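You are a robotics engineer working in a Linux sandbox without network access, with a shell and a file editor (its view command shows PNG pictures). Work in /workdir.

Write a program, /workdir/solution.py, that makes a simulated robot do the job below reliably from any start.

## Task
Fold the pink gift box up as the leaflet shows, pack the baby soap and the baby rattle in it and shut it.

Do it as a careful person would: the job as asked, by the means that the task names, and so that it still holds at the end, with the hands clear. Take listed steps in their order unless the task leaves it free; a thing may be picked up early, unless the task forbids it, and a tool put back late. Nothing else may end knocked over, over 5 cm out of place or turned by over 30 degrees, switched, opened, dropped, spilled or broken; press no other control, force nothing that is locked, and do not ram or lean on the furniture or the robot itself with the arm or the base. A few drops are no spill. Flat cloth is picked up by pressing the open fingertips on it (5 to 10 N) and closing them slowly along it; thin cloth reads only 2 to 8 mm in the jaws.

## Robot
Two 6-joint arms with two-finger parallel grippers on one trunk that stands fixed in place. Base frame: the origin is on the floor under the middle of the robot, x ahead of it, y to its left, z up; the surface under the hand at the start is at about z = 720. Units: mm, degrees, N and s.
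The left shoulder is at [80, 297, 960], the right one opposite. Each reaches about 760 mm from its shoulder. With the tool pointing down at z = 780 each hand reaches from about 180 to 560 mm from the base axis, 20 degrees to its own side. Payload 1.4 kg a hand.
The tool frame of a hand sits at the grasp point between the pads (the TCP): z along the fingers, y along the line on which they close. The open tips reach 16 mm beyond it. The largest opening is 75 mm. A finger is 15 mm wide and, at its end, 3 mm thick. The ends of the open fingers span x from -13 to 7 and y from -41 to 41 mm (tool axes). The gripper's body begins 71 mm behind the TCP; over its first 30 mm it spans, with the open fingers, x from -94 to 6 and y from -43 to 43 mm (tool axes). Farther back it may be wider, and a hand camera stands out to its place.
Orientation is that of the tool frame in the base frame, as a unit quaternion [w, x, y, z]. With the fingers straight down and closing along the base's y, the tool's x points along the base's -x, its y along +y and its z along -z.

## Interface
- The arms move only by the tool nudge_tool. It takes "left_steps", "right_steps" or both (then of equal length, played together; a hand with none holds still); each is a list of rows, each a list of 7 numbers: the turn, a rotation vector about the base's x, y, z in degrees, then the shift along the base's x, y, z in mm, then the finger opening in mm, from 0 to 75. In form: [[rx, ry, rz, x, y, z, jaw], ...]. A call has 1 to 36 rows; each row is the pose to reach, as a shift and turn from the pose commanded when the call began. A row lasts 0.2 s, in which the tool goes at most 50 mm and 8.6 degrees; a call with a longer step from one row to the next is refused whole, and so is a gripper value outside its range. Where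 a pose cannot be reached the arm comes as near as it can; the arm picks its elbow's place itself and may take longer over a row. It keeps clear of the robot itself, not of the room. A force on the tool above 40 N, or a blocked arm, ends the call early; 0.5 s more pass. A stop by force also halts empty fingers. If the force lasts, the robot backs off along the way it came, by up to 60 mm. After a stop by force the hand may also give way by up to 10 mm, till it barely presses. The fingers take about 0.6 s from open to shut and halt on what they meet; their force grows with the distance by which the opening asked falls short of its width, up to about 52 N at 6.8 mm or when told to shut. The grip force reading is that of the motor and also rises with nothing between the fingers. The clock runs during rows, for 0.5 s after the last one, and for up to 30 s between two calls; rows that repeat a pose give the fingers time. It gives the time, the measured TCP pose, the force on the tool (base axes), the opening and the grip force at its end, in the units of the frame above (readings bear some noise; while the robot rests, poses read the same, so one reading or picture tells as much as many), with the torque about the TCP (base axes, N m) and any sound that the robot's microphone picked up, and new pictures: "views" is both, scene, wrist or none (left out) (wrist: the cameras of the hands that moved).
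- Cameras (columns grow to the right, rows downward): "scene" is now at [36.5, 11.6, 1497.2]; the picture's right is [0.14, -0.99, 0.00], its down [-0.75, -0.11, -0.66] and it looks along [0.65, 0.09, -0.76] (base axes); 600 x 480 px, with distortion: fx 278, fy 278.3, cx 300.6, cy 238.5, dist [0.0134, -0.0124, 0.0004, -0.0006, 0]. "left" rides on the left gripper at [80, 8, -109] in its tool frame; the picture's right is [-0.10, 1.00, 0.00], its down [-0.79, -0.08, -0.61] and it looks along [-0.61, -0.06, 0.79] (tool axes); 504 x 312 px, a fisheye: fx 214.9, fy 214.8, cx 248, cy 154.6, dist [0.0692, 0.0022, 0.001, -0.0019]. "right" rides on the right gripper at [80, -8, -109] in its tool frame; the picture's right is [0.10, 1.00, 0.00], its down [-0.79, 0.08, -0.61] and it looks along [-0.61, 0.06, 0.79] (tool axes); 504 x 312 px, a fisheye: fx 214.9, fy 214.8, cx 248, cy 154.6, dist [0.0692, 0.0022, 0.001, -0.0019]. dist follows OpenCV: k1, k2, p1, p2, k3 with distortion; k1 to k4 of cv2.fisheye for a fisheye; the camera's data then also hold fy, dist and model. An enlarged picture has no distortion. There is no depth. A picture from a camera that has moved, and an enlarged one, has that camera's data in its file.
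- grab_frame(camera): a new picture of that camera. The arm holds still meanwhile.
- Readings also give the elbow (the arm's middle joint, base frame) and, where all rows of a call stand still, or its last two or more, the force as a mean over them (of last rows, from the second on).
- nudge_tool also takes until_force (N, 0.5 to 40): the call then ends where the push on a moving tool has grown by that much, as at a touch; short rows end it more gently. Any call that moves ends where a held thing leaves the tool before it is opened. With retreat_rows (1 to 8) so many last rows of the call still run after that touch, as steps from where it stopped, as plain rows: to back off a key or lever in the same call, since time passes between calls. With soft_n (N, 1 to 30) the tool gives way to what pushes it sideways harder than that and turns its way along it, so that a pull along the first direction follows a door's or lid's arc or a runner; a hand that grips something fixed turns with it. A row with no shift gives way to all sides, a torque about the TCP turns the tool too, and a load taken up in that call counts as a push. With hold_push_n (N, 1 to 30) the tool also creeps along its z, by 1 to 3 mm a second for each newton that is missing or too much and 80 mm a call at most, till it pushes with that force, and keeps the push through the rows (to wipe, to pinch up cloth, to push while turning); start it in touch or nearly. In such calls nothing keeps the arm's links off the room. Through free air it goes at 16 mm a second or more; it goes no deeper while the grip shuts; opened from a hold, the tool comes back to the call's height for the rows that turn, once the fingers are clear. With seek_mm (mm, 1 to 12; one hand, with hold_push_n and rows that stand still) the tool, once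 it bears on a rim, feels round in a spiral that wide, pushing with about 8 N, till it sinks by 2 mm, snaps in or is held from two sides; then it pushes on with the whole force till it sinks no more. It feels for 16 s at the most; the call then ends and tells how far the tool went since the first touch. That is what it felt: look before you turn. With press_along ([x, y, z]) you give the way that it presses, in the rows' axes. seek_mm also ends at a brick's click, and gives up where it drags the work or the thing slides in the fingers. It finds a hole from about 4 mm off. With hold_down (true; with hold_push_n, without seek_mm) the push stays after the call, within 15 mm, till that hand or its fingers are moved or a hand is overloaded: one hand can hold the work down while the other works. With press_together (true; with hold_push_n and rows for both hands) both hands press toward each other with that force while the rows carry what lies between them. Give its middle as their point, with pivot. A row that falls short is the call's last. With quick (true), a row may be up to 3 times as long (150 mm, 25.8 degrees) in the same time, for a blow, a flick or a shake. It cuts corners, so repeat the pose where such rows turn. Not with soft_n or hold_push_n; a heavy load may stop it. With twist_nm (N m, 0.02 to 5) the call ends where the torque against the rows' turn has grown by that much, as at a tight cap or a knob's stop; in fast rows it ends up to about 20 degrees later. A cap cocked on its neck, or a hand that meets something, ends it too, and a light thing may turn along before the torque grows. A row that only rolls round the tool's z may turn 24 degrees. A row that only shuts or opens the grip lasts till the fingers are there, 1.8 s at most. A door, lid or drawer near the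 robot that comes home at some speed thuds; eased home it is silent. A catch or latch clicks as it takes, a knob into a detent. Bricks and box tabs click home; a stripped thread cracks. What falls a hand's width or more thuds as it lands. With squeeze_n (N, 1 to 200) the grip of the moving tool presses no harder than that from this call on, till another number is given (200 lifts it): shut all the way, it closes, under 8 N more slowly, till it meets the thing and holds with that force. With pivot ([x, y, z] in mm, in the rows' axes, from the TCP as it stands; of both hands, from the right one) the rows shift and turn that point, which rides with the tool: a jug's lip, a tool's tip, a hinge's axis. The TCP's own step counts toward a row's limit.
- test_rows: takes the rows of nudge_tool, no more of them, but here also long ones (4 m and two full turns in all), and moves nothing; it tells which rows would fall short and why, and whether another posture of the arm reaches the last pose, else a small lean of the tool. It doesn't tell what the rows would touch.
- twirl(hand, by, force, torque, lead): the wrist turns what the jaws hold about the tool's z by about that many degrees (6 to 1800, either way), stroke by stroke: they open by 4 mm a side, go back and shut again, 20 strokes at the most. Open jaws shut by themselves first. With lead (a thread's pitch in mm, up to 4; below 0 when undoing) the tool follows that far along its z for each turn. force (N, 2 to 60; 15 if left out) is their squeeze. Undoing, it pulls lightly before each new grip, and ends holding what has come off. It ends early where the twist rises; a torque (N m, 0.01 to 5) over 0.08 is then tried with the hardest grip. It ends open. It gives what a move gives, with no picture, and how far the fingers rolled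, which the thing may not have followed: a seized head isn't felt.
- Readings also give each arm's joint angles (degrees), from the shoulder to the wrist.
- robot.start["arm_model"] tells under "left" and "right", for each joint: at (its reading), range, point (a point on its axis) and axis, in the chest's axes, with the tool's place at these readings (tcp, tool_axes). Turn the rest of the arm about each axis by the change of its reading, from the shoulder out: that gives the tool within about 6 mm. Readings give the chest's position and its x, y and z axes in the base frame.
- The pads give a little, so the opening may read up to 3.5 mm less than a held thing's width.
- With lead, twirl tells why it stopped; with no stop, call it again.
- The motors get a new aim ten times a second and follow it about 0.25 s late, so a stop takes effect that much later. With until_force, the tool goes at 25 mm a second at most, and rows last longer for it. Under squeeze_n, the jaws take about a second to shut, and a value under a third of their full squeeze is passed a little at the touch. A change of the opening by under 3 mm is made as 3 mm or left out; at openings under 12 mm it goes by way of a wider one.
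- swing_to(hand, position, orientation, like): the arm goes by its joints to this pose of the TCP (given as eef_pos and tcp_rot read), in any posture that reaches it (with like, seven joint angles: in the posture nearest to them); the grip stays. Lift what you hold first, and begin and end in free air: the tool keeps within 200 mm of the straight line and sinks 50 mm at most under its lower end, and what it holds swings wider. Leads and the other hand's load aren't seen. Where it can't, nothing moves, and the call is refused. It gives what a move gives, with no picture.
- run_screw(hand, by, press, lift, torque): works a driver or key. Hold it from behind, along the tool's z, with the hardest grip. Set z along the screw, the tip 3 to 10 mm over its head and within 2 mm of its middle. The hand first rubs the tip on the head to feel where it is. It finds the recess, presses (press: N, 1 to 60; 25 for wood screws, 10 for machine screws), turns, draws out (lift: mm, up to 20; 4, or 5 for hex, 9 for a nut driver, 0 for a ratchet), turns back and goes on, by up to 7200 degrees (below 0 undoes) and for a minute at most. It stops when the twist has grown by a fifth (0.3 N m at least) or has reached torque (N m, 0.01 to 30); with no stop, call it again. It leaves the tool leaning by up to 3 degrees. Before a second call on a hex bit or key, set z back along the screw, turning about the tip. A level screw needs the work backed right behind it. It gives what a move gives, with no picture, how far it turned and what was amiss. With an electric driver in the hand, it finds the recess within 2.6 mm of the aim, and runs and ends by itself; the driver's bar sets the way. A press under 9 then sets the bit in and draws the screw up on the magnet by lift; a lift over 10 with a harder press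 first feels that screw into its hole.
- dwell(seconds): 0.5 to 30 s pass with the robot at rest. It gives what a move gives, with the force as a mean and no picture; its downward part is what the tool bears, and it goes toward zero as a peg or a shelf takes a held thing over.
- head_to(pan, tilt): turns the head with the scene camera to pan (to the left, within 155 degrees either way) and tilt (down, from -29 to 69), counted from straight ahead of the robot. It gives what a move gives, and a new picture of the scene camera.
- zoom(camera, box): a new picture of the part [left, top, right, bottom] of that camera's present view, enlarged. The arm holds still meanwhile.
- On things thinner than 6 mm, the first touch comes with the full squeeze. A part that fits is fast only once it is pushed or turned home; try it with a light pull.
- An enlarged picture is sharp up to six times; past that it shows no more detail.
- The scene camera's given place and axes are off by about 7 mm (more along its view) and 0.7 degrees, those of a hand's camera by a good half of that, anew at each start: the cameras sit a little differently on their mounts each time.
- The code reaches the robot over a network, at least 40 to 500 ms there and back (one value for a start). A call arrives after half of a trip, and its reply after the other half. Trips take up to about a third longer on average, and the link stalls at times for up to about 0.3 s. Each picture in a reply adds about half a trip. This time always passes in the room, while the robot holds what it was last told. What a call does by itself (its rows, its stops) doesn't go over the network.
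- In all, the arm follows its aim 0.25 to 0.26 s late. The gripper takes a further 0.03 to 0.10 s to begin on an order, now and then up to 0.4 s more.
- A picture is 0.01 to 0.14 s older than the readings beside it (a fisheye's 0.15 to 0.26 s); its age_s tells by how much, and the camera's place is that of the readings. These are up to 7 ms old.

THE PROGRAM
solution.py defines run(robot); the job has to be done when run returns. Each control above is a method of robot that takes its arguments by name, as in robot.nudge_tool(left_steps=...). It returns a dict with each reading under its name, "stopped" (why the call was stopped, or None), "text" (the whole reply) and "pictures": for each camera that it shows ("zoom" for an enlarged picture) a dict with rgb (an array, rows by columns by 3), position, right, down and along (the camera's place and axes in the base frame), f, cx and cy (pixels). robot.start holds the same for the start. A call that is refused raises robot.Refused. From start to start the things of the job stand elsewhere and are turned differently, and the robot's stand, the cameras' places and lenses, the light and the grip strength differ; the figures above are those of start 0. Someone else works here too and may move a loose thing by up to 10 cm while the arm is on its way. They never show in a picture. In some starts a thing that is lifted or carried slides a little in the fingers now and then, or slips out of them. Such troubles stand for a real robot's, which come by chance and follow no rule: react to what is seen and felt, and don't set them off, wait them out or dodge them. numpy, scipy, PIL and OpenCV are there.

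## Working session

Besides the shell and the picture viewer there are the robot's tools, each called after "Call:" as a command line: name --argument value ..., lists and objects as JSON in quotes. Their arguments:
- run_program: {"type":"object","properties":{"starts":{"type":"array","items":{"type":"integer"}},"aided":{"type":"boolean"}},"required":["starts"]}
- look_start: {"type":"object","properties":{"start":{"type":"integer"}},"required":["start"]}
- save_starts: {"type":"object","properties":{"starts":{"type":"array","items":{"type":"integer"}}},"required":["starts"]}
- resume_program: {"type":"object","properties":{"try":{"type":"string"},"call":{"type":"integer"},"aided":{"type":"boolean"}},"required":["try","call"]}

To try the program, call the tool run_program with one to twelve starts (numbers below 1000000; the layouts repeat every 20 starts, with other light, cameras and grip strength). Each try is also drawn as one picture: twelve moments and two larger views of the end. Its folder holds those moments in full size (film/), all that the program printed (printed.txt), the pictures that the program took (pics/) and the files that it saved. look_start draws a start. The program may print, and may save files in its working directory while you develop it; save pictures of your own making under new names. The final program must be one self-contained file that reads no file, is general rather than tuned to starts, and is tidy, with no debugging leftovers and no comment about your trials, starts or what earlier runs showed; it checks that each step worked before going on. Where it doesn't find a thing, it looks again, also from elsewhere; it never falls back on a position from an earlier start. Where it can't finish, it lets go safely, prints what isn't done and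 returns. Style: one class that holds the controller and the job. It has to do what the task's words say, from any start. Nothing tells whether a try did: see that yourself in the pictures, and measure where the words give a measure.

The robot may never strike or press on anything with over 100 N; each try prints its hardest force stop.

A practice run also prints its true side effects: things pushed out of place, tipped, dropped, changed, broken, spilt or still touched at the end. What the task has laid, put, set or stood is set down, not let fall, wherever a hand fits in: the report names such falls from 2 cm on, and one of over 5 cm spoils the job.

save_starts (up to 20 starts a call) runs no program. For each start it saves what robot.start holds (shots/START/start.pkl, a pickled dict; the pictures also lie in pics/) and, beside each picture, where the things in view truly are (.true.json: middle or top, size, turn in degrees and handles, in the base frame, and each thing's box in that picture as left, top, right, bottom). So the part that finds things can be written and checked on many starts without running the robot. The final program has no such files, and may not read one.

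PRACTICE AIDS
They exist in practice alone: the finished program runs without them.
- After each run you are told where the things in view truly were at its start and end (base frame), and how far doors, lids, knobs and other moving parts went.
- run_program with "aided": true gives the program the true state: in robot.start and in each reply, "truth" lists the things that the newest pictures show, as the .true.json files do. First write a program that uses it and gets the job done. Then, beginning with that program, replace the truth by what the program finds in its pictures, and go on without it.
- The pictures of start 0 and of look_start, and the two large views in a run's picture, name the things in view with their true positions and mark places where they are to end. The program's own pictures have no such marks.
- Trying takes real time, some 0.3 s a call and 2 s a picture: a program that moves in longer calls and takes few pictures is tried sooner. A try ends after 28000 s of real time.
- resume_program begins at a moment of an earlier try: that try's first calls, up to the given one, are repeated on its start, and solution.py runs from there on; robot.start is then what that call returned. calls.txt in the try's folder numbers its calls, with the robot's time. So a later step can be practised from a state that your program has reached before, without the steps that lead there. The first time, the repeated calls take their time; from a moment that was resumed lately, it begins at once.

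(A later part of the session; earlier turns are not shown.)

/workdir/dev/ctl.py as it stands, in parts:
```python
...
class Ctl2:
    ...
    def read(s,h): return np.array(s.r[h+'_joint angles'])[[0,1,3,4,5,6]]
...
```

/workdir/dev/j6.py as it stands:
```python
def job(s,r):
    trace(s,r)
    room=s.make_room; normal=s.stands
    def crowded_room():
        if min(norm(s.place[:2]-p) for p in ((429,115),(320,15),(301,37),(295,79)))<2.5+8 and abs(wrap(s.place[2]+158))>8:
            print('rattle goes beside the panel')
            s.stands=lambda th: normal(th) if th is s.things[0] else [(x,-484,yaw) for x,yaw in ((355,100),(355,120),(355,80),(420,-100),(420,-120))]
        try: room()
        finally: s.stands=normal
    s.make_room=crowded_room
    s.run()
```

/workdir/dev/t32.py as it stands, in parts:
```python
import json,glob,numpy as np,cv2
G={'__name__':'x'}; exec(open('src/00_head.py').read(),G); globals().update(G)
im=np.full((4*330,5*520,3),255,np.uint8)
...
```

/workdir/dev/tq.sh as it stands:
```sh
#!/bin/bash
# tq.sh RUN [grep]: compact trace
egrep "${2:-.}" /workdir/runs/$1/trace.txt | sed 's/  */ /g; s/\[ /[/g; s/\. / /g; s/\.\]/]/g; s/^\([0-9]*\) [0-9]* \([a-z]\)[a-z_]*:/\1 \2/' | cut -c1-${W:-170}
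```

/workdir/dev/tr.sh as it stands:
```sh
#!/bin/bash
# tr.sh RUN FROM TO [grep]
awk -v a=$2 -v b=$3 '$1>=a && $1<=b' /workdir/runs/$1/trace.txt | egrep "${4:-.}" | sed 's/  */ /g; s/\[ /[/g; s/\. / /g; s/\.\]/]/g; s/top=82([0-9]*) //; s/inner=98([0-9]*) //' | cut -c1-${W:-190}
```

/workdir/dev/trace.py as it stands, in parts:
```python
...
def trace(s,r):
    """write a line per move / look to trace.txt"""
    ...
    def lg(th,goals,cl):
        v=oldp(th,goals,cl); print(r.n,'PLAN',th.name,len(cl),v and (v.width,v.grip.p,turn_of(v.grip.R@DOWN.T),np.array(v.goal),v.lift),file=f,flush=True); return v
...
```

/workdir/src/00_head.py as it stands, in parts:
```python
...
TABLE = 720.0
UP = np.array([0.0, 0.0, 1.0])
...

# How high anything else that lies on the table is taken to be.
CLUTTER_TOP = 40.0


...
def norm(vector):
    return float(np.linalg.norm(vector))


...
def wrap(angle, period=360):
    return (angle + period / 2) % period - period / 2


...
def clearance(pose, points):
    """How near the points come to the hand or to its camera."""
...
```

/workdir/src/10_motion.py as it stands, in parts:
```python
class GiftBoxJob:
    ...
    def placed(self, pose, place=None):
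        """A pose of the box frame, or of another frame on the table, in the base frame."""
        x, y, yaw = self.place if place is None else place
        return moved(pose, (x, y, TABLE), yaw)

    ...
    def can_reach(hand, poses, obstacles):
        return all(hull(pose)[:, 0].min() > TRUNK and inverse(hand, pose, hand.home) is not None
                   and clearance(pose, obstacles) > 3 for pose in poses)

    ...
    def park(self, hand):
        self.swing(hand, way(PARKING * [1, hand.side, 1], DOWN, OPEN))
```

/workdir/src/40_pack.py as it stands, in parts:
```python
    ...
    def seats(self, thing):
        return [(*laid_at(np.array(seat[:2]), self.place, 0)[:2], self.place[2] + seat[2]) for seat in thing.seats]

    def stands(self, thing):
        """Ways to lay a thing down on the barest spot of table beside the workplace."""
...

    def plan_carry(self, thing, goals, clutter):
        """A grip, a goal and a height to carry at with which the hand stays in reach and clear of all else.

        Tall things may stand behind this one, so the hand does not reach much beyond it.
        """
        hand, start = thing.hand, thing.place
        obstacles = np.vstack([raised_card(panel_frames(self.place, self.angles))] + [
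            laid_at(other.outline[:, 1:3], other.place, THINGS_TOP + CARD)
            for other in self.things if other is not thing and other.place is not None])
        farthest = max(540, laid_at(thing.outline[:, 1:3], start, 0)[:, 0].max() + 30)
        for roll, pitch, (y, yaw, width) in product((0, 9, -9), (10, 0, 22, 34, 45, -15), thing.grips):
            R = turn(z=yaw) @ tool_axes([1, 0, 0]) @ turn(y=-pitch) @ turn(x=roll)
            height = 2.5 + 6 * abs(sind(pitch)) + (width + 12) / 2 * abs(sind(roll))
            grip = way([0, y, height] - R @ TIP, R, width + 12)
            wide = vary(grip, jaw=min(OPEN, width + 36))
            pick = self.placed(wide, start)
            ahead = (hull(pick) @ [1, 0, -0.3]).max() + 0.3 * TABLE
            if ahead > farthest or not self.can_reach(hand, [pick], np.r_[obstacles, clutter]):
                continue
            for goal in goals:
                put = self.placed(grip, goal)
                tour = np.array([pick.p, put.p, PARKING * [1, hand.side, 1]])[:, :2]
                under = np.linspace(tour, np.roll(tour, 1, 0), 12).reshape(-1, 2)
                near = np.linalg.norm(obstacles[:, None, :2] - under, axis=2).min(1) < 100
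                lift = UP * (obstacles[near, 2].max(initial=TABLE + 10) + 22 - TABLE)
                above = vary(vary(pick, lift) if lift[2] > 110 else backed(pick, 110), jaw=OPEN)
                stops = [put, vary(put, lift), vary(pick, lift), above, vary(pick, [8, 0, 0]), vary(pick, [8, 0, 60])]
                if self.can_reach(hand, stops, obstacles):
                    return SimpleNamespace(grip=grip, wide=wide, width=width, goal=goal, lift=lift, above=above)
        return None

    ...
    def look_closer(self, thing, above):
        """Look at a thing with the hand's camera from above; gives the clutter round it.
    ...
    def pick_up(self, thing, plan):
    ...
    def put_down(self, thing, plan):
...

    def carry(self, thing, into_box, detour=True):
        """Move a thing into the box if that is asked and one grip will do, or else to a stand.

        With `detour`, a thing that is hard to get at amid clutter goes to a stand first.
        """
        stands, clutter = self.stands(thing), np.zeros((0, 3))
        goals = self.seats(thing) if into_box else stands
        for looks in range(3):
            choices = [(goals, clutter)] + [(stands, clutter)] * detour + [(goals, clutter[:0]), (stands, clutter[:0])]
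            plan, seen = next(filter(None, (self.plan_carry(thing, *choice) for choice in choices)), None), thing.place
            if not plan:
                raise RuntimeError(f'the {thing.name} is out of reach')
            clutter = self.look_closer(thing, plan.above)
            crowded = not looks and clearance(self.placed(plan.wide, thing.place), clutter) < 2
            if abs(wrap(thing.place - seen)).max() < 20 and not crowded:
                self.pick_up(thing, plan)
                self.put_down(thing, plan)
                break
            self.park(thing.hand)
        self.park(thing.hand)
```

```bash
cd /workdir && cp -r src dev/src_068 && python3 - <<'E'
import re
p='src/40_pack.py'; s=open(p).read()
s=s.replace('''    def plan_carry(self, thing, goals, clutter):
        """A grip, a goal and a height to carry at with which the hand stays in reach and clear of all else.

        Tall things may stand behind this one, so the hand does not reach much beyond it.
        """''','''    def plan_carry(self, thing, clutter, margin, goals):
        """A grip, a goal and a height to carry at with which the hand stays in reach and clear of all else.

        It keeps the margin from the clutter. Tall things may stand behind this one, so it does not reach far beyond.
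        """''')
s=s.replace('''            if ahead > farthest or not self.can_reach(hand, [pick], np.r_[obstacles, clutter]):
''','''            if ahead > farthest or clearance(pick, clutter) < margin or not self.can_reach(hand, [pick], obstacles):
''')
old=s[s.index('    def carry(self, thing, into_box'):]
new='''    def carry(self, thing, into_box, detour=True):
        """Move a thing into the box if that is asked and one grip will do, or else to a stand.

        With `detour`, a thing that is hard to get at amid clutter goes to a stand first.
        """
        clutter = np.zeros((0, 3))
        goals = [self.seats(thing)] * into_box + [self.stands(thing)]
        choices = list(product(MARGINS if detour else MARGINS[-1:], goals))
        for looks in range(3):
            seen = thing.place
            plan = next(filter(None, (self.plan_carry(thing, clutter, *choice) for choice in choices)), None)
            if not plan:
                raise RuntimeError(f'the {thing.name} is out of reach')
            clutter = self.look_closer(thing, plan.above)
            crowded = not looks and clearance(self.placed(plan.wide, thing.place), clutter) < MARGINS[0]
            if abs(wrap(thing.place - seen)).max() < 20 and not crowded:
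                self.pick_up(thing, plan)
                self.put_down(thing, plan)
                break
            self.park(thing.hand)
        self.park(thing.hand)
'''
s=s.replace(old,new)
open(p,'w').write(s)
p='src/00_head.py'; s=open(p).read()
s=s.replace('''# How high anything else that lies on the table is taken to be.
CLUTTER_TOP = 40.0
''','''# How high anything else that lies on the table is taken to be, and how far a hand keeps off it if it can.
CLUTTER_TOP = 40.0
MARGINS = (16, 10, 4, -np.inf)
''')
open(p,'w').write(s)
E
cat b2.sh; grep -n "plan_carry" -r dev/*.py | head; cat dev/trace.py 2>/dev/null | head -80; ls dev
```

```text
#!/bin/bash
cd /workdir; ./b.sh src/*.py dev/rec.py dev/trace.py "$@"
dev/trace.py:37:    oldp=s.plan_carry
dev/trace.py:40:    s.plan_carry=lg

import sys
SHORT={'right side':'sR','left side':'sL','right front ear':'eFR','left front ear':'eFL','right back ear':'eBR','left back ear':'eBL','right wing':'wR','left wing':'wL'}
def trace(s,r):
    """write a line per move / look to trace.txt"""
    f=open('trace.txt','w'); last={}
    def changes():
        o=[f'{SHORT.get(k,k)}={v:g}' for k,v in r.true.items() if k in PANELS and abs(v-last.get(k,0))>.45]; last.update({k:v for k,v in r.true.items() if k in PANELS and abs(v-last.get(k,0))>.45}); return ' '.join(o)
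    def who():
        return [x for x in traceback.extract_stack() if x.filename==__FILE__ and x.name not in('work','go','play','who','swing','look','hover','wait','run','job','wrapped','rise','looked','tag','together','set_jaw','park','tr','ft','lg')][-1:]
    def tag(): w=who(); return f'{w[0].name}:{w[0].lineno}' if w else ''
    def wrapf(name):
        old=getattr(s,name)
        def wrapped(*a,**k):
            try: return old(*a,**k)
            finally:
                if s.place is not None and 'calibrate' not in tag() and not(name=='wait' and a[0]<1):
                    hs=[p[0] for p in a] if name=='play' else []
                    print(r.n,int(s.reply['time_s']),tag(),*[f"{h.name[0]} {s.fingertip(h,1).round().astype(int)}{s.fingertip(h,-1).round().astype(int)} j{s.opening(h):.0f} g{s.reply[h.name+'_finger_force']:.0f} F{np.round(np.array(s.reply[h.name+'_ft_force'])@turn(z=s.place[2])).astype(int)}" for h in hs],r.true.get('place'),r.true.get('tilt') or '',changes(),s.reply.get('heard') or '',file=f,flush=True)
        setattr(s,name,wrapped)
    wrapf('play'); wrapf('wait')
    oldl=s.look; oldt=s.track; sh=[]
    def tr(*a): v=oldt(*a); sh.append(int(v)); return v
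    s.track=tr
    def looked(*a,**k):
        sh.clear(); un=dict(s.unsure)
        try: return oldl(*a,**k)
        finally:
            print(r.n,'LOOK',tag(),sh,'err',wrap(s.place-r.true['place']) if 'place' in r.true else s.place,' '.join(f'{SHORT.get(n,n)}={s.angles[n]:.0f}({r.true.get(n,np.nan):.0f})' for n in PANELS if n in un or abs(s.angles[n]-r.true.get(n,s.angles[n]))>4),changes(),file=f,flush=True)
    s.look=looked
    oldf=s.find_thing
    def ft(cam,th,*a):
        v=oldf(cam,th,*a); t=r.true.get(th.name[5:])
        e=wrap(th.place-[*laid_at(np.array([0,17.5 if 'soap' in th.name else 27]),(t[0],t[1],t[3]),0)[:2],t[3]]) if v and t is not None else ''
        print(r.n,'FIND',tag(),th.name,cam.hand.name if cam.hand else 'scene',v,th.place,'err',e,'true',t,file=f,flush=True); return v
    s.find_thing=ft
    oldp=s.plan_carry
    def lg(th,goals,cl):
        v=oldp(th,goals,cl); print(r.n,'PLAN',th.name,len(cl),v and (v.width,v.grip.p,turn_of(v.grip.R@DOWN.T),np.array(v.goal),v.lift),file=f,flush=True); return v
    s.plan_carry=lg
    oldg=s.let_go
    def gone():
        e=sys.exc_info(); print(r.n,'TROUBLE',repr(e[1]),[f'{x.name}:{x.lineno}' for x in traceback.extract_tb(e[2])][1:],file=f,flush=True); print('   at call',r.n); oldg()
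    s.let_go=gone
    s.__dict__['_f']=lambda:f
aid.py
base.py
cal.pkl
cal2.pkl
cal_start0.pkl
cal_start13.pkl
cal_start15.pkl
cal_start4.pkl
cal_start8.pkl
clear.py
clut.py
clut2.py
ctl.py
ctl3.py
dry.py
dry2.py
dry3.py
e1.py
e10.py
e11.py
e12.py
e13.py
e14.py
e15.py
e16.py
e17.py
e18.py
e19.py
e2.py
e20.py
e3.py
e4.py
e5.py
e6.py
e7.py
e8.py
e9.py
ed1.py
ends.py
fb.py
fb_make.py
fit0.py
inside.py
j1.py
j2.py
j3.py
j4.py
j5.py
j6.py
lag.py
mkres.py
mkres2.py
model.py
mont.py
o.png
off.py
offrep.sh
pic.py
prim.py
prim2.py
prim3.py
prim4.py
prim5.py
prim6.py
prim7.py
prim8.py
rec.py
res.py
shift.py
show.py
src_050
src_058
src_062
src_064
src_065
src_066
src_068
st0.py
stub.py
stub2.py
sub.py
t1.py
t10.py
t11.py
t12.py
t13.py
t14.py
t15.py
t16.py
t17.py
t18.py
t19.py
t2.py
t20.py
t21.py
t22.py
t23.py
t24.py
t25.py
t26.py
t3.py
t30.py
t31.py
t32.py
t33.py
t34.py
t35.py
t36.py
t37.py
t4.py
t40.py
t41.py
t42.py
t43.py
t44.py
t45.py
t46.py
t47.py
t5.py
t50.py
t51.py
t52.py
t53.py
t6.py
t7.py
t8.py
t9.py
tips.py
tq.sh
tr.sh
trace.py
```

```bash
cd /workdir && python3 - <<'E'
p='src/40_pack.py'; s=open(p).read()
s=s.replace('''        farthest = max(540,''','''        heights = np.r_[obstacles, clutter]
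        farthest = max(540,''')
s=s.replace('''                near = np.linalg.norm(obstacles[:, None, :2] - under, axis=2).min(1) < 100
                lift = UP * (obstacles[near, 2].max(initial=TABLE + 10) + 22 - TABLE)
''','''                near = np.linalg.norm(heights[:, None, :2] - under, axis=2).min(1) < 100
                lift = UP * (heights[near, 2].max(initial=TABLE + 10) + 22 - TABLE)
''')
open(p,'w').write(s)
p='dev/trace.py'; s=open(p).read()
s=s.replace('''    def lg(th,goals,cl):
        v=oldp(th,goals,cl); print(r.n,'PLAN',th.name,len(cl),''','''    def lg(th,cl,m,goals):
        v=oldp(th,cl,m,goals); print(r.n,'PLAN',th.name,len(cl),m,len(goals),''')
open(p,'w').write(s)
E
./b2.sh dev/j6.py; awk 'length>120{print FILENAME": "FNR}' src/*.py; for s in 100 105 108; do dev/tq.sh 068_start$s 'PLAN baby rattle|TROUBLE'; done; cat dev/mkres2.py dev/j5.py
```

```text
68 PLAN baby rattle 0 (14, array([0 , -45.2, 19.3]), array([-7.9, -7.9, -89.8]), array([355, -484, 100]), array([0., 0., 32]))
728 PLAN baby rattle 0 (52, array([0 , 0 , 18.5]), array([-0., -0., -125]), array([339.4, 8.6, 160.1]), array([0 , 0 , 187.3]))
733 PLAN baby rattle 6477 (52, array([-3.6, 0.8, 24.1]), array([3.5, -13.5, -54 ]), array([339.4, 8.6, 160.1]), array([0 , 0 , 187.3]))
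68 PLAN baby rattle 0 (14, array([-0 , -50.8, 19.3]), array([7.9, -7.9, 89.8]), array([420, -484, -100]), array([0., 0., 32]))
723 PLAN baby rattle 0 (14, array([-0 , -50.8, 19.3]), array([7.9, -7.9, 89.8]), array([329.8, 57.3, 379.2]), array([0 , 0 , 187.6]))
68 PLAN baby rattle 0 (14, array([0 , -45.2, 19.3]), array([-7.9, -7.9, -89.8]), array([355, -484, 100]), array([0., 0., 32]))
765 PLAN baby rattle 0 (52, array([0 , 0 , 18.5]), array([-0., -0., -125]), array([334 , 4.7, 160.6]), array([0., 0., 186]))
770 PLAN baby rattle 6315 (52, array([2.1, -1.4, 23.3]), array([-5.1, 9.8, -124.7]), array([334 , 4.7, 160.6]), array([0., 0., 186]))
"""python3 dev/mkres2.py RUNDIR:CALL ... -> dev/res.py (states after those calls, picked by the robot's time)"""
import sys,pickle,base64,zlib
out={}
for a in sys.argv[1:]:
    run,call=a.split(':'); d=pickle.load(open(f'runs/{run}/rec.pkl','rb')); n=int(call)-d.get('n0',0); log=d['log']
    st=dict(log[n]['state'] if n<len(log) else d['end']); st['hands']=log[n-1]['state']['hands']
    reply=[l['reply'] for l in log[:n] if 'left_opening' in l['reply']][-1]
    print(a,log[n-1]['call'],log[n-1]['where'][-6:],log[n-1]['reply'].get('stopped'),reply['time_s'])
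    out[reply['time_s']]=dict(state=st,true=log[n-1]['true'],n=int(call),reply=reply)
blob=base64.b64encode(zlib.compress(pickle.dumps(out))).decode()
open('dev/res.py','w').write(f'''
RES={blob!r}
def run(robot):
    import base64,zlib
    d=pickle.loads(zlib.decompress(base64.b64decode(RES)))
    d=min(d.values(),key=lambda d:norm(np.subtract(d['reply']['left_joint angles']+d['reply']['right_joint angles'],robot.start['left_joint angles']+robot.start['right_joint angles']))+abs(d['reply']['time_s']-robot.start['time_s'])/10); st=d['state']
    r=Rec(robot); r.true={{**d['true'],**r.true}}; r.n=d['n']; s=Dev.__new__(Dev); r.job=s
    s.robot=r; s.reply={{**d['reply'],**robot.start}}
    s.left,s.right=s.hands=tuple(SimpleNamespace(**h,views=[],glimpses=[]) for h in st.pop('hands'))
    s.overview=SimpleNamespace(**st.pop('overview'),pink=np.zeros((480,600))); s.things=[SimpleNamespace(**{{**t,'outline':rim(np.array(mirrored(t['outline']),float))}},hand=h,place=p) for t,h,p in zip((SOAP,RATTLE),s.hands,st.pop('places'))]; vars(s).update(st)
    try: job(s,r)
    except Exception as e: print('FAIL',r.n,repr(e),[f'{{x.name}}:{{x.lineno}}' for x in traceback.extract_tb(e.__traceback__)][1:])
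    finally: pickle.dump(dict(log=r.log,n0=d['n'],end=s.state()),open('rec.pkl','wb'))
''')
def job(s,r):
    trace(s,r); s.heard=''
    s.squeeze_front(); s.press_tabs(); s.park(s.right); s.park(s.left); s.look(); print(repr(s.heard))
```

Call:
run_program --starts '[112,100,108,105]' --aided true

```text
start 112: the program ran to its end; ended at 1851 s after 849 calls; force stops 0; side effects: none; picture: runs/069_start112/film.png
truly, at the start (base frame, mm): pink gift box middle [295.0, 79.0, 721.0], turned 164.0 degrees; baby soap middle [489.0, 280.0, 729.0], turned -173.0 degrees; pink gift box inside top [295.0, 78.0, 723.0], turned 164.0 degrees; baby rattle middle [484.0, -260.0, 729.0], turned 157.0 degrees; right pink door pivot pin middle [408.0, 749.0, 866.0], slid to -0.0 (shut 0.0, open 8.0); pink gift box lid middle [245.0, -95.0, 721.0], turned to -0.0 degrees (shut 90.0, open 0.0); pink gift box back wall middle [269.0, -10.0, 721.0], turned to -0.0 degrees (shut 90.0, open 0.0); pink gift box lid flap middle [222.0, -175.0, 721.0], turned to 0.0 degrees (shut 90.0, open 0.0); pink gift box left lid wing middle [342.0, -126.0, 721.0], turned to 0.0 degrees (shut 90.0, open 0.0); pink gift box right lid wing middle [146.0, -69.0, 721.0], turned to 0.0 degrees (shut 90.0, open 0.0); pink gift box left back ear middle [378.0, -41.0, 721.0], turned to 0.0 degrees (shut 90.0, open 0.0); pink gift box right back ear middle [161.0, 22.0, 721.0], turned to 0.0 degrees (shut 90.0, open 0.0); pink gift box left side middle [404.0, 48.0, 721.0], turned to -0.0 degrees (shut 90.0, open 0.0); pink gift box right side middle [187.0, 111.0, 721.0], turned to -0.0 degrees (shut 90.0, open 0.0); screwdriver middle [618.0, 501.0, 733.0], turned 42.0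 degrees; loose right pink cabinet door middle [592.0, 777.0, 855.0], turned 132.0 degrees
truly, at the end (base frame, mm): pink gift box middle [375.0, 39.0, 721.0], turned -180.0 degrees; screwdriver middle [580.0, -419.0, 731.0], turned 84.0 degrees; pink gift box wall top middle [375.0, 102.0, 775.0], turned to 87.6 degrees (shut 90.0, open 0.0); pink gift box right front ear middle [318.0, 102.0, 747.0], turned to 89.6 degrees (shut 90.0, open 0.0); pink gift box front wall middle [375.0, 105.0, 748.0], turned to 89.5 degrees (shut 90.0, open 0.0); pink gift box inner wall middle [375.0, 98.0, 749.0], turned to 91.6 degrees (shut 90.0, open 0.0); screwdriver middle [618.0, 501.0, 733.0], turned 42.0 degrees; pink gift box lid flap middle [375.0, 94.0, 751.0], turned to 86.6 degrees (shut 90.0, open 0.0); cabinet top panel middle [234.0, -765.0, 740.0], turned -94.0 degrees; pink gift box right side middle [289.0, 38.0, 748.0], turned to 91.2 degrees (shut 90.0, open 0.0); pink gift box right lid wing middle [294.0, 34.0, 754.0], turned to 92.2 degrees (shut 90.0, open 0.0); pink gift box lid middle [375.0, 32.0, 774.0], turned to 93.2 degrees (shut 90.0, open 0.0); pink gift box right back ear middle [319.0, -25.0, 747.0], turned to 89.5 degrees (shut 90.0, open 0.0); pink gift box back wall middle [375.0, -29.0, 748.0], turned to 87.7 degrees (shut 90.0, open 0.0)
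truly, parts that move: right pink door pivot pin slides from 0 (shut) to 8 (open) mm: -0 at the start, -0 to -0 on the way, -0 at the end; pink gift box lid turns from 90 (shut) to 0 (open) degrees: -0 at the start, -0.1 to 93.2 on the way, 93.2 at the end; pink gift box back wall turns from 90 (shut) to 0 (open) degrees: -0 at the start, -1.1 to 90.5 on the way, 87.7 at the end; pink gift box lid flap turns from 90 (shut) to 0 (open) degrees: 0 at the start, 0 to 113.7 on the way, 86.6 at the end; pink gift box left lid wing turns from 90 (shut) to 0 (open) degrees: 0 at the start, 0 to 160.9 on the way, 93.7 at the end; pink gift box right lid wing turns from 90 (shut) to 0 (open) degrees: 0 at the start, 0 to 157.7 on the way, 92.2 at the end; pink gift box left back ear turns from 90 (shut) to 0 (open) degrees: 0 at the start, -59.1 to 155.6 on the way, 89.5 at the end; pink gift box right back ear turns from 90 (shut) to 0 (open) degrees: 0 at the start, -58.6 to 166.1 on the way, 89.5 at the end
rattle goes beside the panel
NOTE 545 1172.2  ['heard: click, click']
The box is folded, packed and shut.

start 100: the program ran to its end; ended at 1543 s after 823 calls; force stops 0; side effects: none; picture: runs/069_start100/film.png
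truly, at the start (base frame, mm): pink gift box middle [429.0, 115.0, 721.0], turned 178.0 degrees; baby soap middle [547.0, 313.0, 729.0], turned 113.0 degrees; pink gift box inside top [429.0, 113.0, 723.0], turned 178.0 degrees; baby rattle middle [533.0, -309.0, 729.0], turned 130.0 degrees; pink gift box right lid wing middle [321.0, -66.0, 721.0], turned to 0.0 degrees (shut 90.0, open 0.0); pink gift box lid flap middle [420.0, -149.0, 721.0], turned to 0.0 degrees (shut 90.0, open 0.0); pink gift box lid middle [423.0, -66.0, 721.0], turned to -0.0 degrees (shut 90.0, open 0.0); pink gift box right back ear middle [313.0, 26.0, 721.0], turned to 0.0 degrees (shut 90.0, open 0.0); pink gift box back wall middle [426.0, 22.0, 721.0], turned to -0.0 degrees (shut 90.0, open 0.0); pink gift box left lid wing middle [524.0, -72.0, 721.0], turned to 0.0 degrees (shut 90.0, open 0.0); pink gift box right side middle [316.0, 119.0, 721.0], turned to -0.0 degrees (shut 90.0, open 0.0); pink gift box left back ear middle [539.0, 19.0, 721.0], turned to 0.0 degrees (shut 90.0, open 0.0); pink gift box inner wall middle [434.0, 268.0, 721.0], turned to -0.0 degrees (shut 90.0, open 0.0); pink gift box left side middle [542.0, 112.0, 721.0], turned to -0.0 degrees (shut 90.0, open 0.0); pink gift box right front ear middle [319.0, 211.0, 721.0], turned to -0.0 degrees (shut 90.0, open 0.0); pink gift box wall top middle [433.0, 238.0, 721.0], turned to -0.0 degrees (shut 90.0, open 0.0)
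truly, at the end (base frame, mm): pink gift box middle [374.0, 37.0, 721.0], turned 179.0 degrees; pink gift box wall top middle [375.0, 101.0, 774.0], turned to 92.4 degrees (shut 90.0, open 0.0); pink gift box front wall middle [375.0, 104.0, 748.0], turned to 89.5 degrees (shut 90.0, open 0.0); pink gift box inner wall middle [375.0, 97.0, 748.0], turned to 86.8 degrees (shut 90.0, open 0.0); pink gift box lid flap middle [375.0, 93.0, 750.0], turned to 86.2 degrees (shut 90.0, open 0.0); cabinet top panel middle [334.0, -765.0, 740.0], turned -94.0 degrees; screwdriver middle [680.0, -419.0, 731.0], turned 84.0 degrees; pink gift box right side middle [288.0, 39.0, 748.0], turned to 91.3 degrees (shut 90.0, open 0.0); pink gift box right lid wing middle [293.0, 34.0, 753.0], turned to 93.3 degrees (shut 90.0, open 0.0); pink gift box lid middle [374.0, 30.0, 773.0], turned to 93.6 degrees (shut 90.0, open 0.0); pink gift box right back ear middle [316.0, -25.0, 747.0], turned to 89.5 degrees (shut 90.0, open 0.0); pink gift box back wall middle [373.0, -30.0, 748.0], turned to 87.7 degrees (shut 90.0, open 0.0)
truly, parts that move: pink gift box right lid wing turns from 90 (shut) to 0 (open) degrees: 0 at the start, 0 to 159.2 on the way, 93.3 at the end; pink gift box lid flap turns from 90 (shut) to 0 (open) degrees: 0 at the start, 0 to 112.4 on the way, 86.2 at the end; pink gift box lid turns from 90 (shut) to 0 (open) degrees: -0 at the start, -0.1 to 93.6 on the way, 93.6 at the end; pink gift box right back ear turns from 90 (shut) to 0 (open) degrees: 0 at the start, -66.1 to 167.5 on the way, 89.5 at the end; pink gift box back wall turns from 90 (shut) to 0 (open) degrees: -0 at the start, -1.1 to 90.5 on the way, 87.7 at the end; pink gift box left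 lid wing turns from 90 (shut) to 0 (open) degrees: 0 at the start, 0 to 160.2 on the way, 92.5 at the end; pink gift box right side turns from 90 (shut) to 0 (open) degrees: -0 at the start, -0 to 157.1 on the way, 91.3 at the end; pink gift box left back ear turns from 90 (shut) to 0 (open) degrees: 0 at the start, -62.7 to 160.7 on the way, 89.5 at the end
rattle goes beside the panel
NOTE 310 545.5 stopped in row 17 (left hand): the arm was blocked (hand on something outside); the comman ['stopped in row 17 (left hand): the arm was blocked (hand on something outside); the commanded pose is now the measured one']
NOTE 324 569.4 stopped in row 20 (left hand): the arm was blocked (hand on something outside); the comman ['stopped in row 20 (left hand): the arm was blocked (hand on something outside); the commanded pose is now the measured one']
NOTE 532 976.6  ['heard: click, click']
The box is folded, packed and shut.

start 108: the program ran to its end; ended at 1451 s after 839 calls; force stops 0; side effects: none; picture: runs/069_start108/film.png
truly, at the start (base frame, mm): pink gift box middle [301.0, 37.0, 721.0], turned 159.0 degrees; baby soap middle [496.0, 259.0, 729.0], turned 179.0 degrees; pink gift box inside top [300.0, 36.0, 723.0], turned 159.0 degrees; baby rattle middle [519.0, -275.0, 729.0], turned 177.0 degrees; right pink door pivot pin middle [408.0, 749.0, 866.0], slid to -0.0 (shut 0.0, open 8.0); pink gift box left back ear middle [374.0, -90.0, 721.0], turned to 0.0 degrees (shut 90.0, open 0.0); pink gift box back wall middle [268.0, -50.0, 721.0], turned to -0.0 degrees (shut 90.0, open 0.0); pink gift box left lid wing middle [330.0, -171.0, 721.0], turned to 0.0 degrees (shut 90.0, open 0.0); pink gift box lid middle [236.0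, -132.0, 721.0], turned to -0.0 degrees (shut 90.0, open 0.0); pink gift box left side middle [407.0, -3.0, 721.0], turned to -0.0 degrees (shut 90.0, open 0.0); pink gift box lid flap middle [207.0, -210.0, 721.0], turned to 0.0 degrees (shut 90.0, open 0.0); pink gift box right lid wing middle [140.0, -99.0, 721.0], turned to 0.0 degrees (shut 90.0, open 0.0); pink gift box right back ear middle [162.0, -9.0, 721.0], turned to 0.0 degrees (shut 90.0, open 0.0); pink gift box right side middle [195.0, 77.0, 721.0], turned to -0.0 degrees (shut 90.0, open 0.0); pink gift box left front ear middle [440.0, 83.0, 721.0], turned to -0.0 degrees (shut 90.0, open 0.0); pink gift box front wall middle [334.0, 124.0, 721.0], turned to -0.0 degrees (shut 90.0, open 0.0)
truly, at the end (base frame, mm): pink gift box middle [378.0, 38.0, 721.0], turned -179.0 degrees; screwdriver middle [580.0, -419.0, 731.0], turned 84.0 degrees; pink gift box wall top middle [377.0, 102.0, 774.0], turned to 92.8 degrees (shut 90.0, open 0.0); pink gift box front wall middle [377.0, 105.0, 748.0], turned to 89.5 degrees (shut 90.0, open 0.0); screwdriver middle [618.0, 501.0, 733.0], turned 42.0 degrees; pink gift box inner wall middle [377.0, 98.0, 748.0], turned to 86.5 degrees (shut 90.0, open 0.0); pink gift box lid flap middle [377.0, 93.0, 750.0], turned to 86.3 degrees (shut 90.0, open 0.0); cabinet top panel middle [234.0, -765.0, 740.0], turned -94.0 degrees; pink gift box right side middle [292.0, 37.0, 748.0], turned to 91.0 degrees (shut 90.0, open 0.0); pink gift box right lid wing middle [296.0, 33.0, 754.0], turned to 90.3 degrees (shut 90.0, open 0.0); pink gift box lid middle [378.0, 31.0, 773.0], turned to 93.5 degrees (shut 90.0, open 0.0); pink gift box right back ear middle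 [322.0, -26.0, 747.0], turned to 89.5 degrees (shut 90.0, open 0.0); pink gift box back wall middle [379.0, -29.0, 748.0], turned to 87.7 degrees (shut 90.0, open 0.0)
truly, parts that move: right pink door pivot pin slides from 0 (shut) to 8 (open) mm: -0 at the start, -0 to -0 on the way, -0 at the end; pink gift box left back ear turns from 90 (shut) to 0 (open) degrees: 0 at the start, -62.2 to 163.2 on the way, 89.5 at the end; pink gift box back wall turns from 90 (shut) to 0 (open) degrees: -0 at the start, -1.1 to 90.5 on the way, 87.7 at the end; pink gift box left lid wing turns from 90 (shut) to 0 (open) degrees: 0 at the start, 0 to 159.6 on the way, 93 at the end; pink gift box lid turns from 90 (shut) to 0 (open) degrees: -0 at the start, -0.1 to 93.5 on the way, 93.5 at the end; pink gift box left side turns from 90 (shut) to 0 (open) degrees: -0 at the start, -0 to 156 on the way, 90 at the end; pink gift box lid flap turns from 90 (shut) to 0 (open) degrees: 0 at the start, 0 to 114.5 on the way, 86.3 at the end; pink gift box right lid wing turns from 90 (shut) to 0 (open) degrees: 0 at the start, 0 to 154.5 on the way, 90.3 at the end
rattle goes beside the panel
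NOTE 509 844.7 stopped in row 2 (left hand): the held thing left the tool; the commanded pose is now the  ['stopped in row 2 (left hand): the held thing left the tool; the commanded pose is now the measured one']
NOTE 520 871.1 stopped in row 3 (left hand): the held thing left the tool; the commanded pose is now the  ['stopped in row 3 (left hand): the held thing left the tool; the commanded pose is now the measured one']
NOTE 533 906.5  ['heard: click, click']
The box is folded, packed and shut.

start 105: the program ran to its end; ended at 1459 s after 824 calls; force stops 0; side effects: none; picture: runs/069_start105/film.png
truly, at the start (base frame, mm): pink gift box middle [320.0, 15.0, 721.0], turned 177.0 degrees; baby soap middle [537.0, 290.0, 729.0], turned -20.0 degrees; pink gift box inside top [320.0, 13.0, 723.0], turned 177.0 degrees; baby rattle middle [499.0, -276.0, 729.0], turned -74.0 degrees; right pink door pivot pin middle [458.0, 749.0, 866.0], slid to -0.0 (shut 0.0, open 8.0); cabinet top panel middle [284.0, -765.0, 740.0], turned -94.0 degrees; screwdriver middle [630.0, -419.0, 731.0], turned 84.0 degrees; pink gift box lid flap middle [308.0, -250.0, 721.0], turned to 0.0 degrees (shut 90.0, open 0.0); screwdriver middle [668.0, 501.0, 733.0], turned 42.0 degrees; loose right pink cabinet door middle [642.0, 777.0, 855.0], turned 132.0 degrees; pink gift box lid middle [312.0, -166.0, 721.0], turned to -0.0 degrees (shut 90.0, open 0.0); pink gift box left lid wing middle [413.0, -174.0, 721.0], turned to 0.0 degrees (shut 90.0, open 0.0); pink gift box inner wall middle [327.0, 167.0, 721.0], turned to -0.0 degrees (shut 90.0, open 0.0); pink gift box right lid wing middle [210.0, -165.0, 721.0], turned to 0.0 degrees (shut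 90.0, open 0.0); pink gift box wall top middle [326.0, 138.0, 721.0], turned to -0.0 degrees (shut 90.0, open 0.0)
truly, at the end (base frame, mm): pink gift box middle [382.0, 33.0, 721.0], turned 178.0 degrees; screwdriver middle [630.0, -419.0, 731.0], turned 84.0 degrees; pink gift box wall top middle [384.0, 97.0, 774.0], turned to 91.6 degrees (shut 90.0, open 0.0); pink gift box right front ear middle [327.0, 99.0, 748.0], turned to 89.6 degrees (shut 90.0, open 0.0); pink gift box front wall middle [385.0, 100.0, 748.0], turned to 89.5 degrees (shut 90.0, open 0.0); pink gift box inner wall middle [384.0, 93.0, 748.0], turned to 87.7 degrees (shut 90.0, open 0.0); pink gift box lid flap middle [384.0, 88.0, 749.0], turned to 85.9 degrees (shut 90.0, open 0.0); cabinet top panel middle [284.0, -765.0, 740.0], turned -94.0 degrees; screwdriver middle [668.0, 501.0, 733.0], turned 42.0 degrees; pink gift box right side middle [295.0, 37.0, 748.0], turned to 90.3 degrees (shut 90.0, open 0.0); pink gift box right lid wing middle [300.0, 32.0, 753.0], turned to 89.8 degrees (shut 90.0, open 0.0); pink gift box lid middle [381.0, 26.0, 773.0], turned to 93.8 degrees (shut 90.0, open 0.0); pink gift box right back ear middle [322.0, -28.0, 748.0], turned to 89.5 degrees (shut 90.0, open 0.0); pink gift box back wall middle [379.0, -34.0, 748.0], turned to 87.7 degrees (shut 90.0, open 0.0)
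truly, parts that move: right pink door pivot pin slides from 0 (shut) to 8 (open) mm: -0 at the start, -0 to -0 on the way, -0 at the end; pink gift box lid flap turns from 90 (shut) to 0 (open) degrees: 0 at the start, 0 to 112.6 on the way, 85.9 at the end; pink gift box lid turns from 90 (shut) to 0 (open) degrees: -0 at the start, -0.1 to 93.8 on the way, 93.8 at the end; pink gift box left lid wing turns from 90 (shut) to 0 (open) degrees: 0 at the start, 0 to 160 on the way, 92.6 at the end; pink gift box inner wall turns from 90 (shut) to 0 (open) degrees: -0 at the start, -0 to 110.1 on the way, 87.7 at the end; pink gift box right lid wing turns from 90 (shut) to 0 (open) degrees: 0 at the start, 0 to 153.9 on the way, 89.8 at the end; pink gift box wall top turns from 90 (shut) to 0 (open) degrees: -0 at the start, -0 to 97.6 on the way, 91.6 at the end; pink gift box front wall turns from 90 (shut) to 0 (open) degrees: -0 at the start, -0.1 to 90.6 on the way, 89.5 at the end
rattle goes beside the panel
Trouble in the step "make room": the baby rattle is not between the fingers
   at call 79
rattle goes beside the panel
NOTE 280 451.2 stopped in row 10 (left hand): the arm was blocked (hand on something outside); the comman ['stopped in row 10 (left hand): the arm was blocked (hand on something outside); the commanded pose is now the measured one']
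NOTE 281 453.0 stopped in row 3 (left hand): the arm was blocked (hand on something outside); the command ['stopped in row 3 (left hand): the arm was blocked (hand on something outside); the commanded pose is now the measured one']
NOTE 318 522.5 stopped in row 17 (left hand): the arm was blocked (hand on something outside); the comman ['stopped in row 17 (left hand): the arm was blocked (hand on something outside); the commanded pose is now the measured one']
NOTE 319 524.4 stopped in row 4 (left hand): the arm was blocked (hand on something outside); the command ['stopped in row 4 (left hand): the arm was blocked (hand on something outside); the commanded pose is now the measured one']
NOTE 332 545.9 stopped in row 20 (left hand): the arm was blocked (hand on something outside); the comman ['stopped in row 20 (left hand): the arm was blocked (hand on something outside); the commanded pose is now the measured one']
NOTE 346 569.5 stopped in row 23 (left hand): the arm was blocked (hand on something outside); the comman ['stopped in row 23 (left hand): the arm was blocked (hand on something outside); the commanded pose is now the measured one']
NOTE 558 951.9  ['heard: click, click']
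The box is folded, packed and shut.
```

```bash
cd /workdir && for s in 112 100 108 105; do echo $s; dev/tq.sh 069_start$s 'PLAN|TROUBLE'; done; W=170 dev/tr.sh 069_start105 66 100
```

```text
112
44 PLAN baby soap 0 16 12 (50, array([0 , -14.7, 19.3]), array([-7.9, -7.9, -89.8]), array([383.5, 391 , 90 ]), array([0., 0., 32]))
68 PLAN baby rattle 0 16 5 (14, array([0 , -45.2, 19.3]), array([-7.9, -7.9, -89.8]), array([355, -484, 100]), array([0., 0., 32]))
719 PLAN baby soap 0 16 2 (50, array([-2.5, -14.8, 24 ]), array([-0.8, -14.9, -88.8]), array([412 , 57.1, 360.2]), array([0 , 0 , 77.5]))
747 PLAN baby rattle 0 16 2 (52, array([0 , 0 , 18.5]), array([-0., -0., -125]), array([337.2, 10.2, 160.2]), array([0 , 0 , 187.8]))
752 PLAN baby rattle 6138 16 2 None
752 PLAN baby rattle 6138 16 12 (14, array([0 , -45.2, 19.3]), array([-7.9, -7.9, -89.8]), array([370., -391., 90]), array([0., 0., 62]))
780 PLAN baby rattle 0 16 2 (52, array([0 , 0 , 18.5]), array([-0., -0., -125]), array([337.2, 10.2, 160.2]), array([0 , 0 , 187.7]))
100
44 PLAN baby soap 0 16 12 (50, array([0 , -14.7, 19.3]), array([-7.9, -7.9, -89.8]), array([383.5, 391 , 90 ]), array([0., 0., 32]))
68 PLAN baby rattle 0 16 5 (14, array([0 , -45.2, 19.3]), array([-7.9, -7.9, -89.8]), array([355, -484, 100]), array([0., 0., 32]))
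693 PLAN baby soap 0 16 2 (50, array([-2.5, -14.8, 24 ]), array([-0.8, -14.9, -88.8]), array([409.9, 53.2, 358.8]), array([0 , 0 , 77.5]))
721 PLAN baby rattle 0 16 2 (52, array([0 , 0 , 18.5]), array([-0., -0., -125]), array([334 , 8.2, 158.8]), array([0 , 0 , 187.5]))
726 PLAN baby rattle 6411 16 2 None
726 PLAN baby rattle 6411 16 12 (14, array([0 , -45.2, 19.3]), array([-7.9, -7.9, -89.8]), array([370., -391., 90]), array([0., 0., 62]))
754 PLAN baby rattle 0 16 2 (52, array([0 , 0 , 18.5]), array([-0., -0., -125]), array([334 , 8.3, 158.8]), array([0 , 0 , 187.5]))
108
44 PLAN baby soap 0 16 12 (50, array([0 , -14.7, 19.3]), array([-7.9, -7.9, -89.8]), array([383.5, 391 , 90 ]), array([0., 0., 32]))
68 PLAN baby rattle 0 16 5 (14, array([0 , -45.2, 19.3]), array([-7.9, -7.9, -89.8]), array([355, -484, 100]), array([0., 0., 32]))
709 PLAN baby soap 0 16 2 (50, array([-2.5, -14.8, 24 ]), array([-0.8, -14.9, -88.8]), array([414 , 56.5, 361.1]), array([0 , 0 , 77.5]))
737 PLAN baby rattle 0 16 2 (52, array([0 , 0 , 18.5]), array([-0., -0., -125]), array([339.9, 8.6, 161.1]), array([0 , 0 , 186.5]))
742 PLAN baby rattle 6132 16 2 None
742 PLAN baby rattle 6132 16 12 (14, array([0 , -45.2, 19.3]), array([-7.9, -7.9, -89.8]), array([370., -391., 90]), array([0., 0., 62]))
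770 PLAN baby rattle 0 16 2 (52, array([0 , 0 , 18.5]), array([-0., -0., -125]), array([339.9, 8.6, 161.1]), array([0 , 0 , 186.5]))
105
44 PLAN baby soap 0 16 12 (50, array([0 , -14.7, 19.3]), array([-7.9, -7.9, -89.8]), array([383.5, 391 , 90 ]), array([0., 0., 32]))
68 PLAN baby rattle 0 16 5 (14, array([-0 , -50.8, 19.3]), array([7.9, -7.9, 89.8]), array([420, -484, -100]), array([0., 0., 32]))
79 TROUBLE RuntimeError('the baby rattle is not between the fingers') ['crowded_room:1862', 'make_room:1611', 'carry:1493', 'pick_up:1456', 'check_grip:1464']
87 PLAN baby rattle 0 16 5 (14, array([-0 , -50.8, 19.3]), array([7.9, -7.9, 89.8]), array([420, -484, -100]), array([0., 0., 32]))
727 PLAN baby soap 0 16 2 (50, array([-2.5, -14.8, 24 ]), array([-0.8, -14.9, -88.8]), array([416.3, 50.4, 357.6]), array([0 , 0 , 77.5]))
755 PLAN baby rattle 0 16 2 (14, array([-0 , -50.8, 19.3]), array([7.9, -7.9, 89.8]), array([341.4, 55.9, 377.6]), array([0 , 0 , 187.5]))
66 95 carry:1497 l [44 -443 204][40 -368 203] j75 g0 F[1 1 -2] [320 15 177] 
67 FIND locate:1343 baby soap scene True [385.5 391 89 ] err [-2 -1 -1] true [405 392 729 90 0]
68 FIND locate:1343 baby rattle scene True [523 -267 -71] err [-2 1.6 3 ] true [499 -276 729 -74 0]
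68 PLAN baby rattle 0 16 5 (14, array([-0 , -50.8, 19.3]), array([7.9, -7.9, 89.8]), array([420, -484, -100]), array([0., 0., 32]))
69 98 look_closer:1440 r [-75 264 130][-103 335 129] j75 g0 F[1 0 1] [320 15 177] 
70 100 look_closer:1441 r [-140 260 110][-168 331 110] j75 g0 F[5 0 -1] [320 15 177] 
72 FIND look_closer:1444 baby rattle right True [524 -267 -73] err [-1 1.6 1 ] true [499 -276 729 -74 0]
73 103 pick_up:1449 r [-161 265 64][-178 313 64] j50 g0 F[5 1 0] [320 15 177] 
74 104 touch_down:1425 r [-162 264 27][-179 312 27] j50 g0 F[0 1 1] [320 15 177] 
75 105 touch_down:1429 r [-166 263 9][-183 312 9] j50 g0 F[5 0 1] [320 15 177] 
76 107 touch_down:1430 r [-164 262 0][-182 311 0] j50 g0 F[-2 0 14] [320 15 177] 
77 108 pick_up:1453 r [-164 262 1][-182 311 1] j50 g0 F[-1 0 -1] [320 15 177] 
78 112 pick_up:1454 r [-171 286 1][-172 287 1] j0 g10 F[-2 0 -2] [320 15 177] 
79 114 pick_up:1455 r [-171 286 1][-172 287 1] j0 g11 F[-2 0 -1] [320 15 177] 
79 TROUBLE RuntimeError('the baby rattle is not between the fingers') ['crowded_room:1862', 'make_room:1611', 'carry:1493', 'pick_up:1456', 'check_grip:1464']
80 115 let_go:1737 l [50 -444 208][47 -368 207] j75 g0 F[0 1 -2] [320 15 177] 
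81 117 let_go:1737 r [-168 280 2][-173 295 2] j14 g0 F[-2 1 -1] [320 15 177] 
82 119 let_go:1739 r [-157 282 35][-162 296 35] j14 g0 F[-2 0 -2] [320 15 177] 
83 121 let_go:1740 r [-165 282 112][-171 296 112] j14 g0 F[1 0 -2] [320 15 177] 
84 122 let_go:1743 l [50 -443 204][47 -367 204] j75 g0 F[0 0 2] [320 15 177] 
85 124 let_go:1743 r [6 399 205][3 475 206] j75 g0 F[-2 1 1] [320 15 177] 
86 FIND locate:1343 baby soap scene True [386.5 391 89 ] err [-1 -1 -1] true [405 392 729 90 0]
87 FIND locate:1343 baby rattle scene True [469 -338 -71] err [-2 1.6 3 ] true [445 -347 729 -74 0]
87 PLAN baby rattle 0 16 5 (14, array([-0 , -50.8, 19.3]), array([7.9, -7.9, 89.8]), array([420, -484, -100]), array([0., 0., 32]))
88 126 look_closer:1440 r [-82 333 132][-110 404 131] j75 g0 F[4 0 -1] [320 15 177] 
89 127 look_closer:1441 r [-87 332 110][-116 403 110] j75 g0 F[0 0 1] [320 15 177] 
91 FIND look_closer:1444 baby rattle right True [471 -338 -75] err [0 1.6 -1 ] true [445 -347 729 -74 0]
92 130 pick_up:1449 r [-110 333 61][-128 388 61] j57 g0 F[5 0 1] [320 15 177] 
93 132 touch_down:1425 r [-111 335 26][-126 385 26] j51 g0 F[-1 0 1] [320 15 177] 
94 133 touch_down:1429 r [-118 334 8][-134 384 8] j51 g0 F[5 0 2] [320 15 177] 
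95 135 touch_down:1430 r [-116 333 0][-132 383 0] j51 g0 F[-2 1 12] [320 15 177] 
96 136 pick_up:1453 r [-117 333 1][-133 383 1] j51 g0 F[-2 1 -2] [320 15 177] 
97 139 pick_up:1454 r [-121 351 1][-125 366 1] j14 g14 F[-3 0 1] [320 15 177] 
98 141 pick_up:1455 r [-121 351 1][-125 366 1] j14 g14 F[-3 1 0] [320 15 177] 
99 142 pick_up:1458 r [-124 352 14][-129 366 15] j14 g14 F[0 0 -2] [320 15 177] 
100 143 pick_up:1459 r [-119 352 32][-123 367 33] j14 g14 F[-4 0 -1] [320 15 177] 
```

```bash
cd /workdir && cp -r src dev/src_069 && cat src/*.py > solution.py && python3 -m py_compile solution.py && awk 'length>120' solution.py | wc -l && wc -l solution.py && python3 -m pyflakes solution.py 2>&1 | head
```

```text
0
1773 solution.py
python3.13: No module named pyflakes
```

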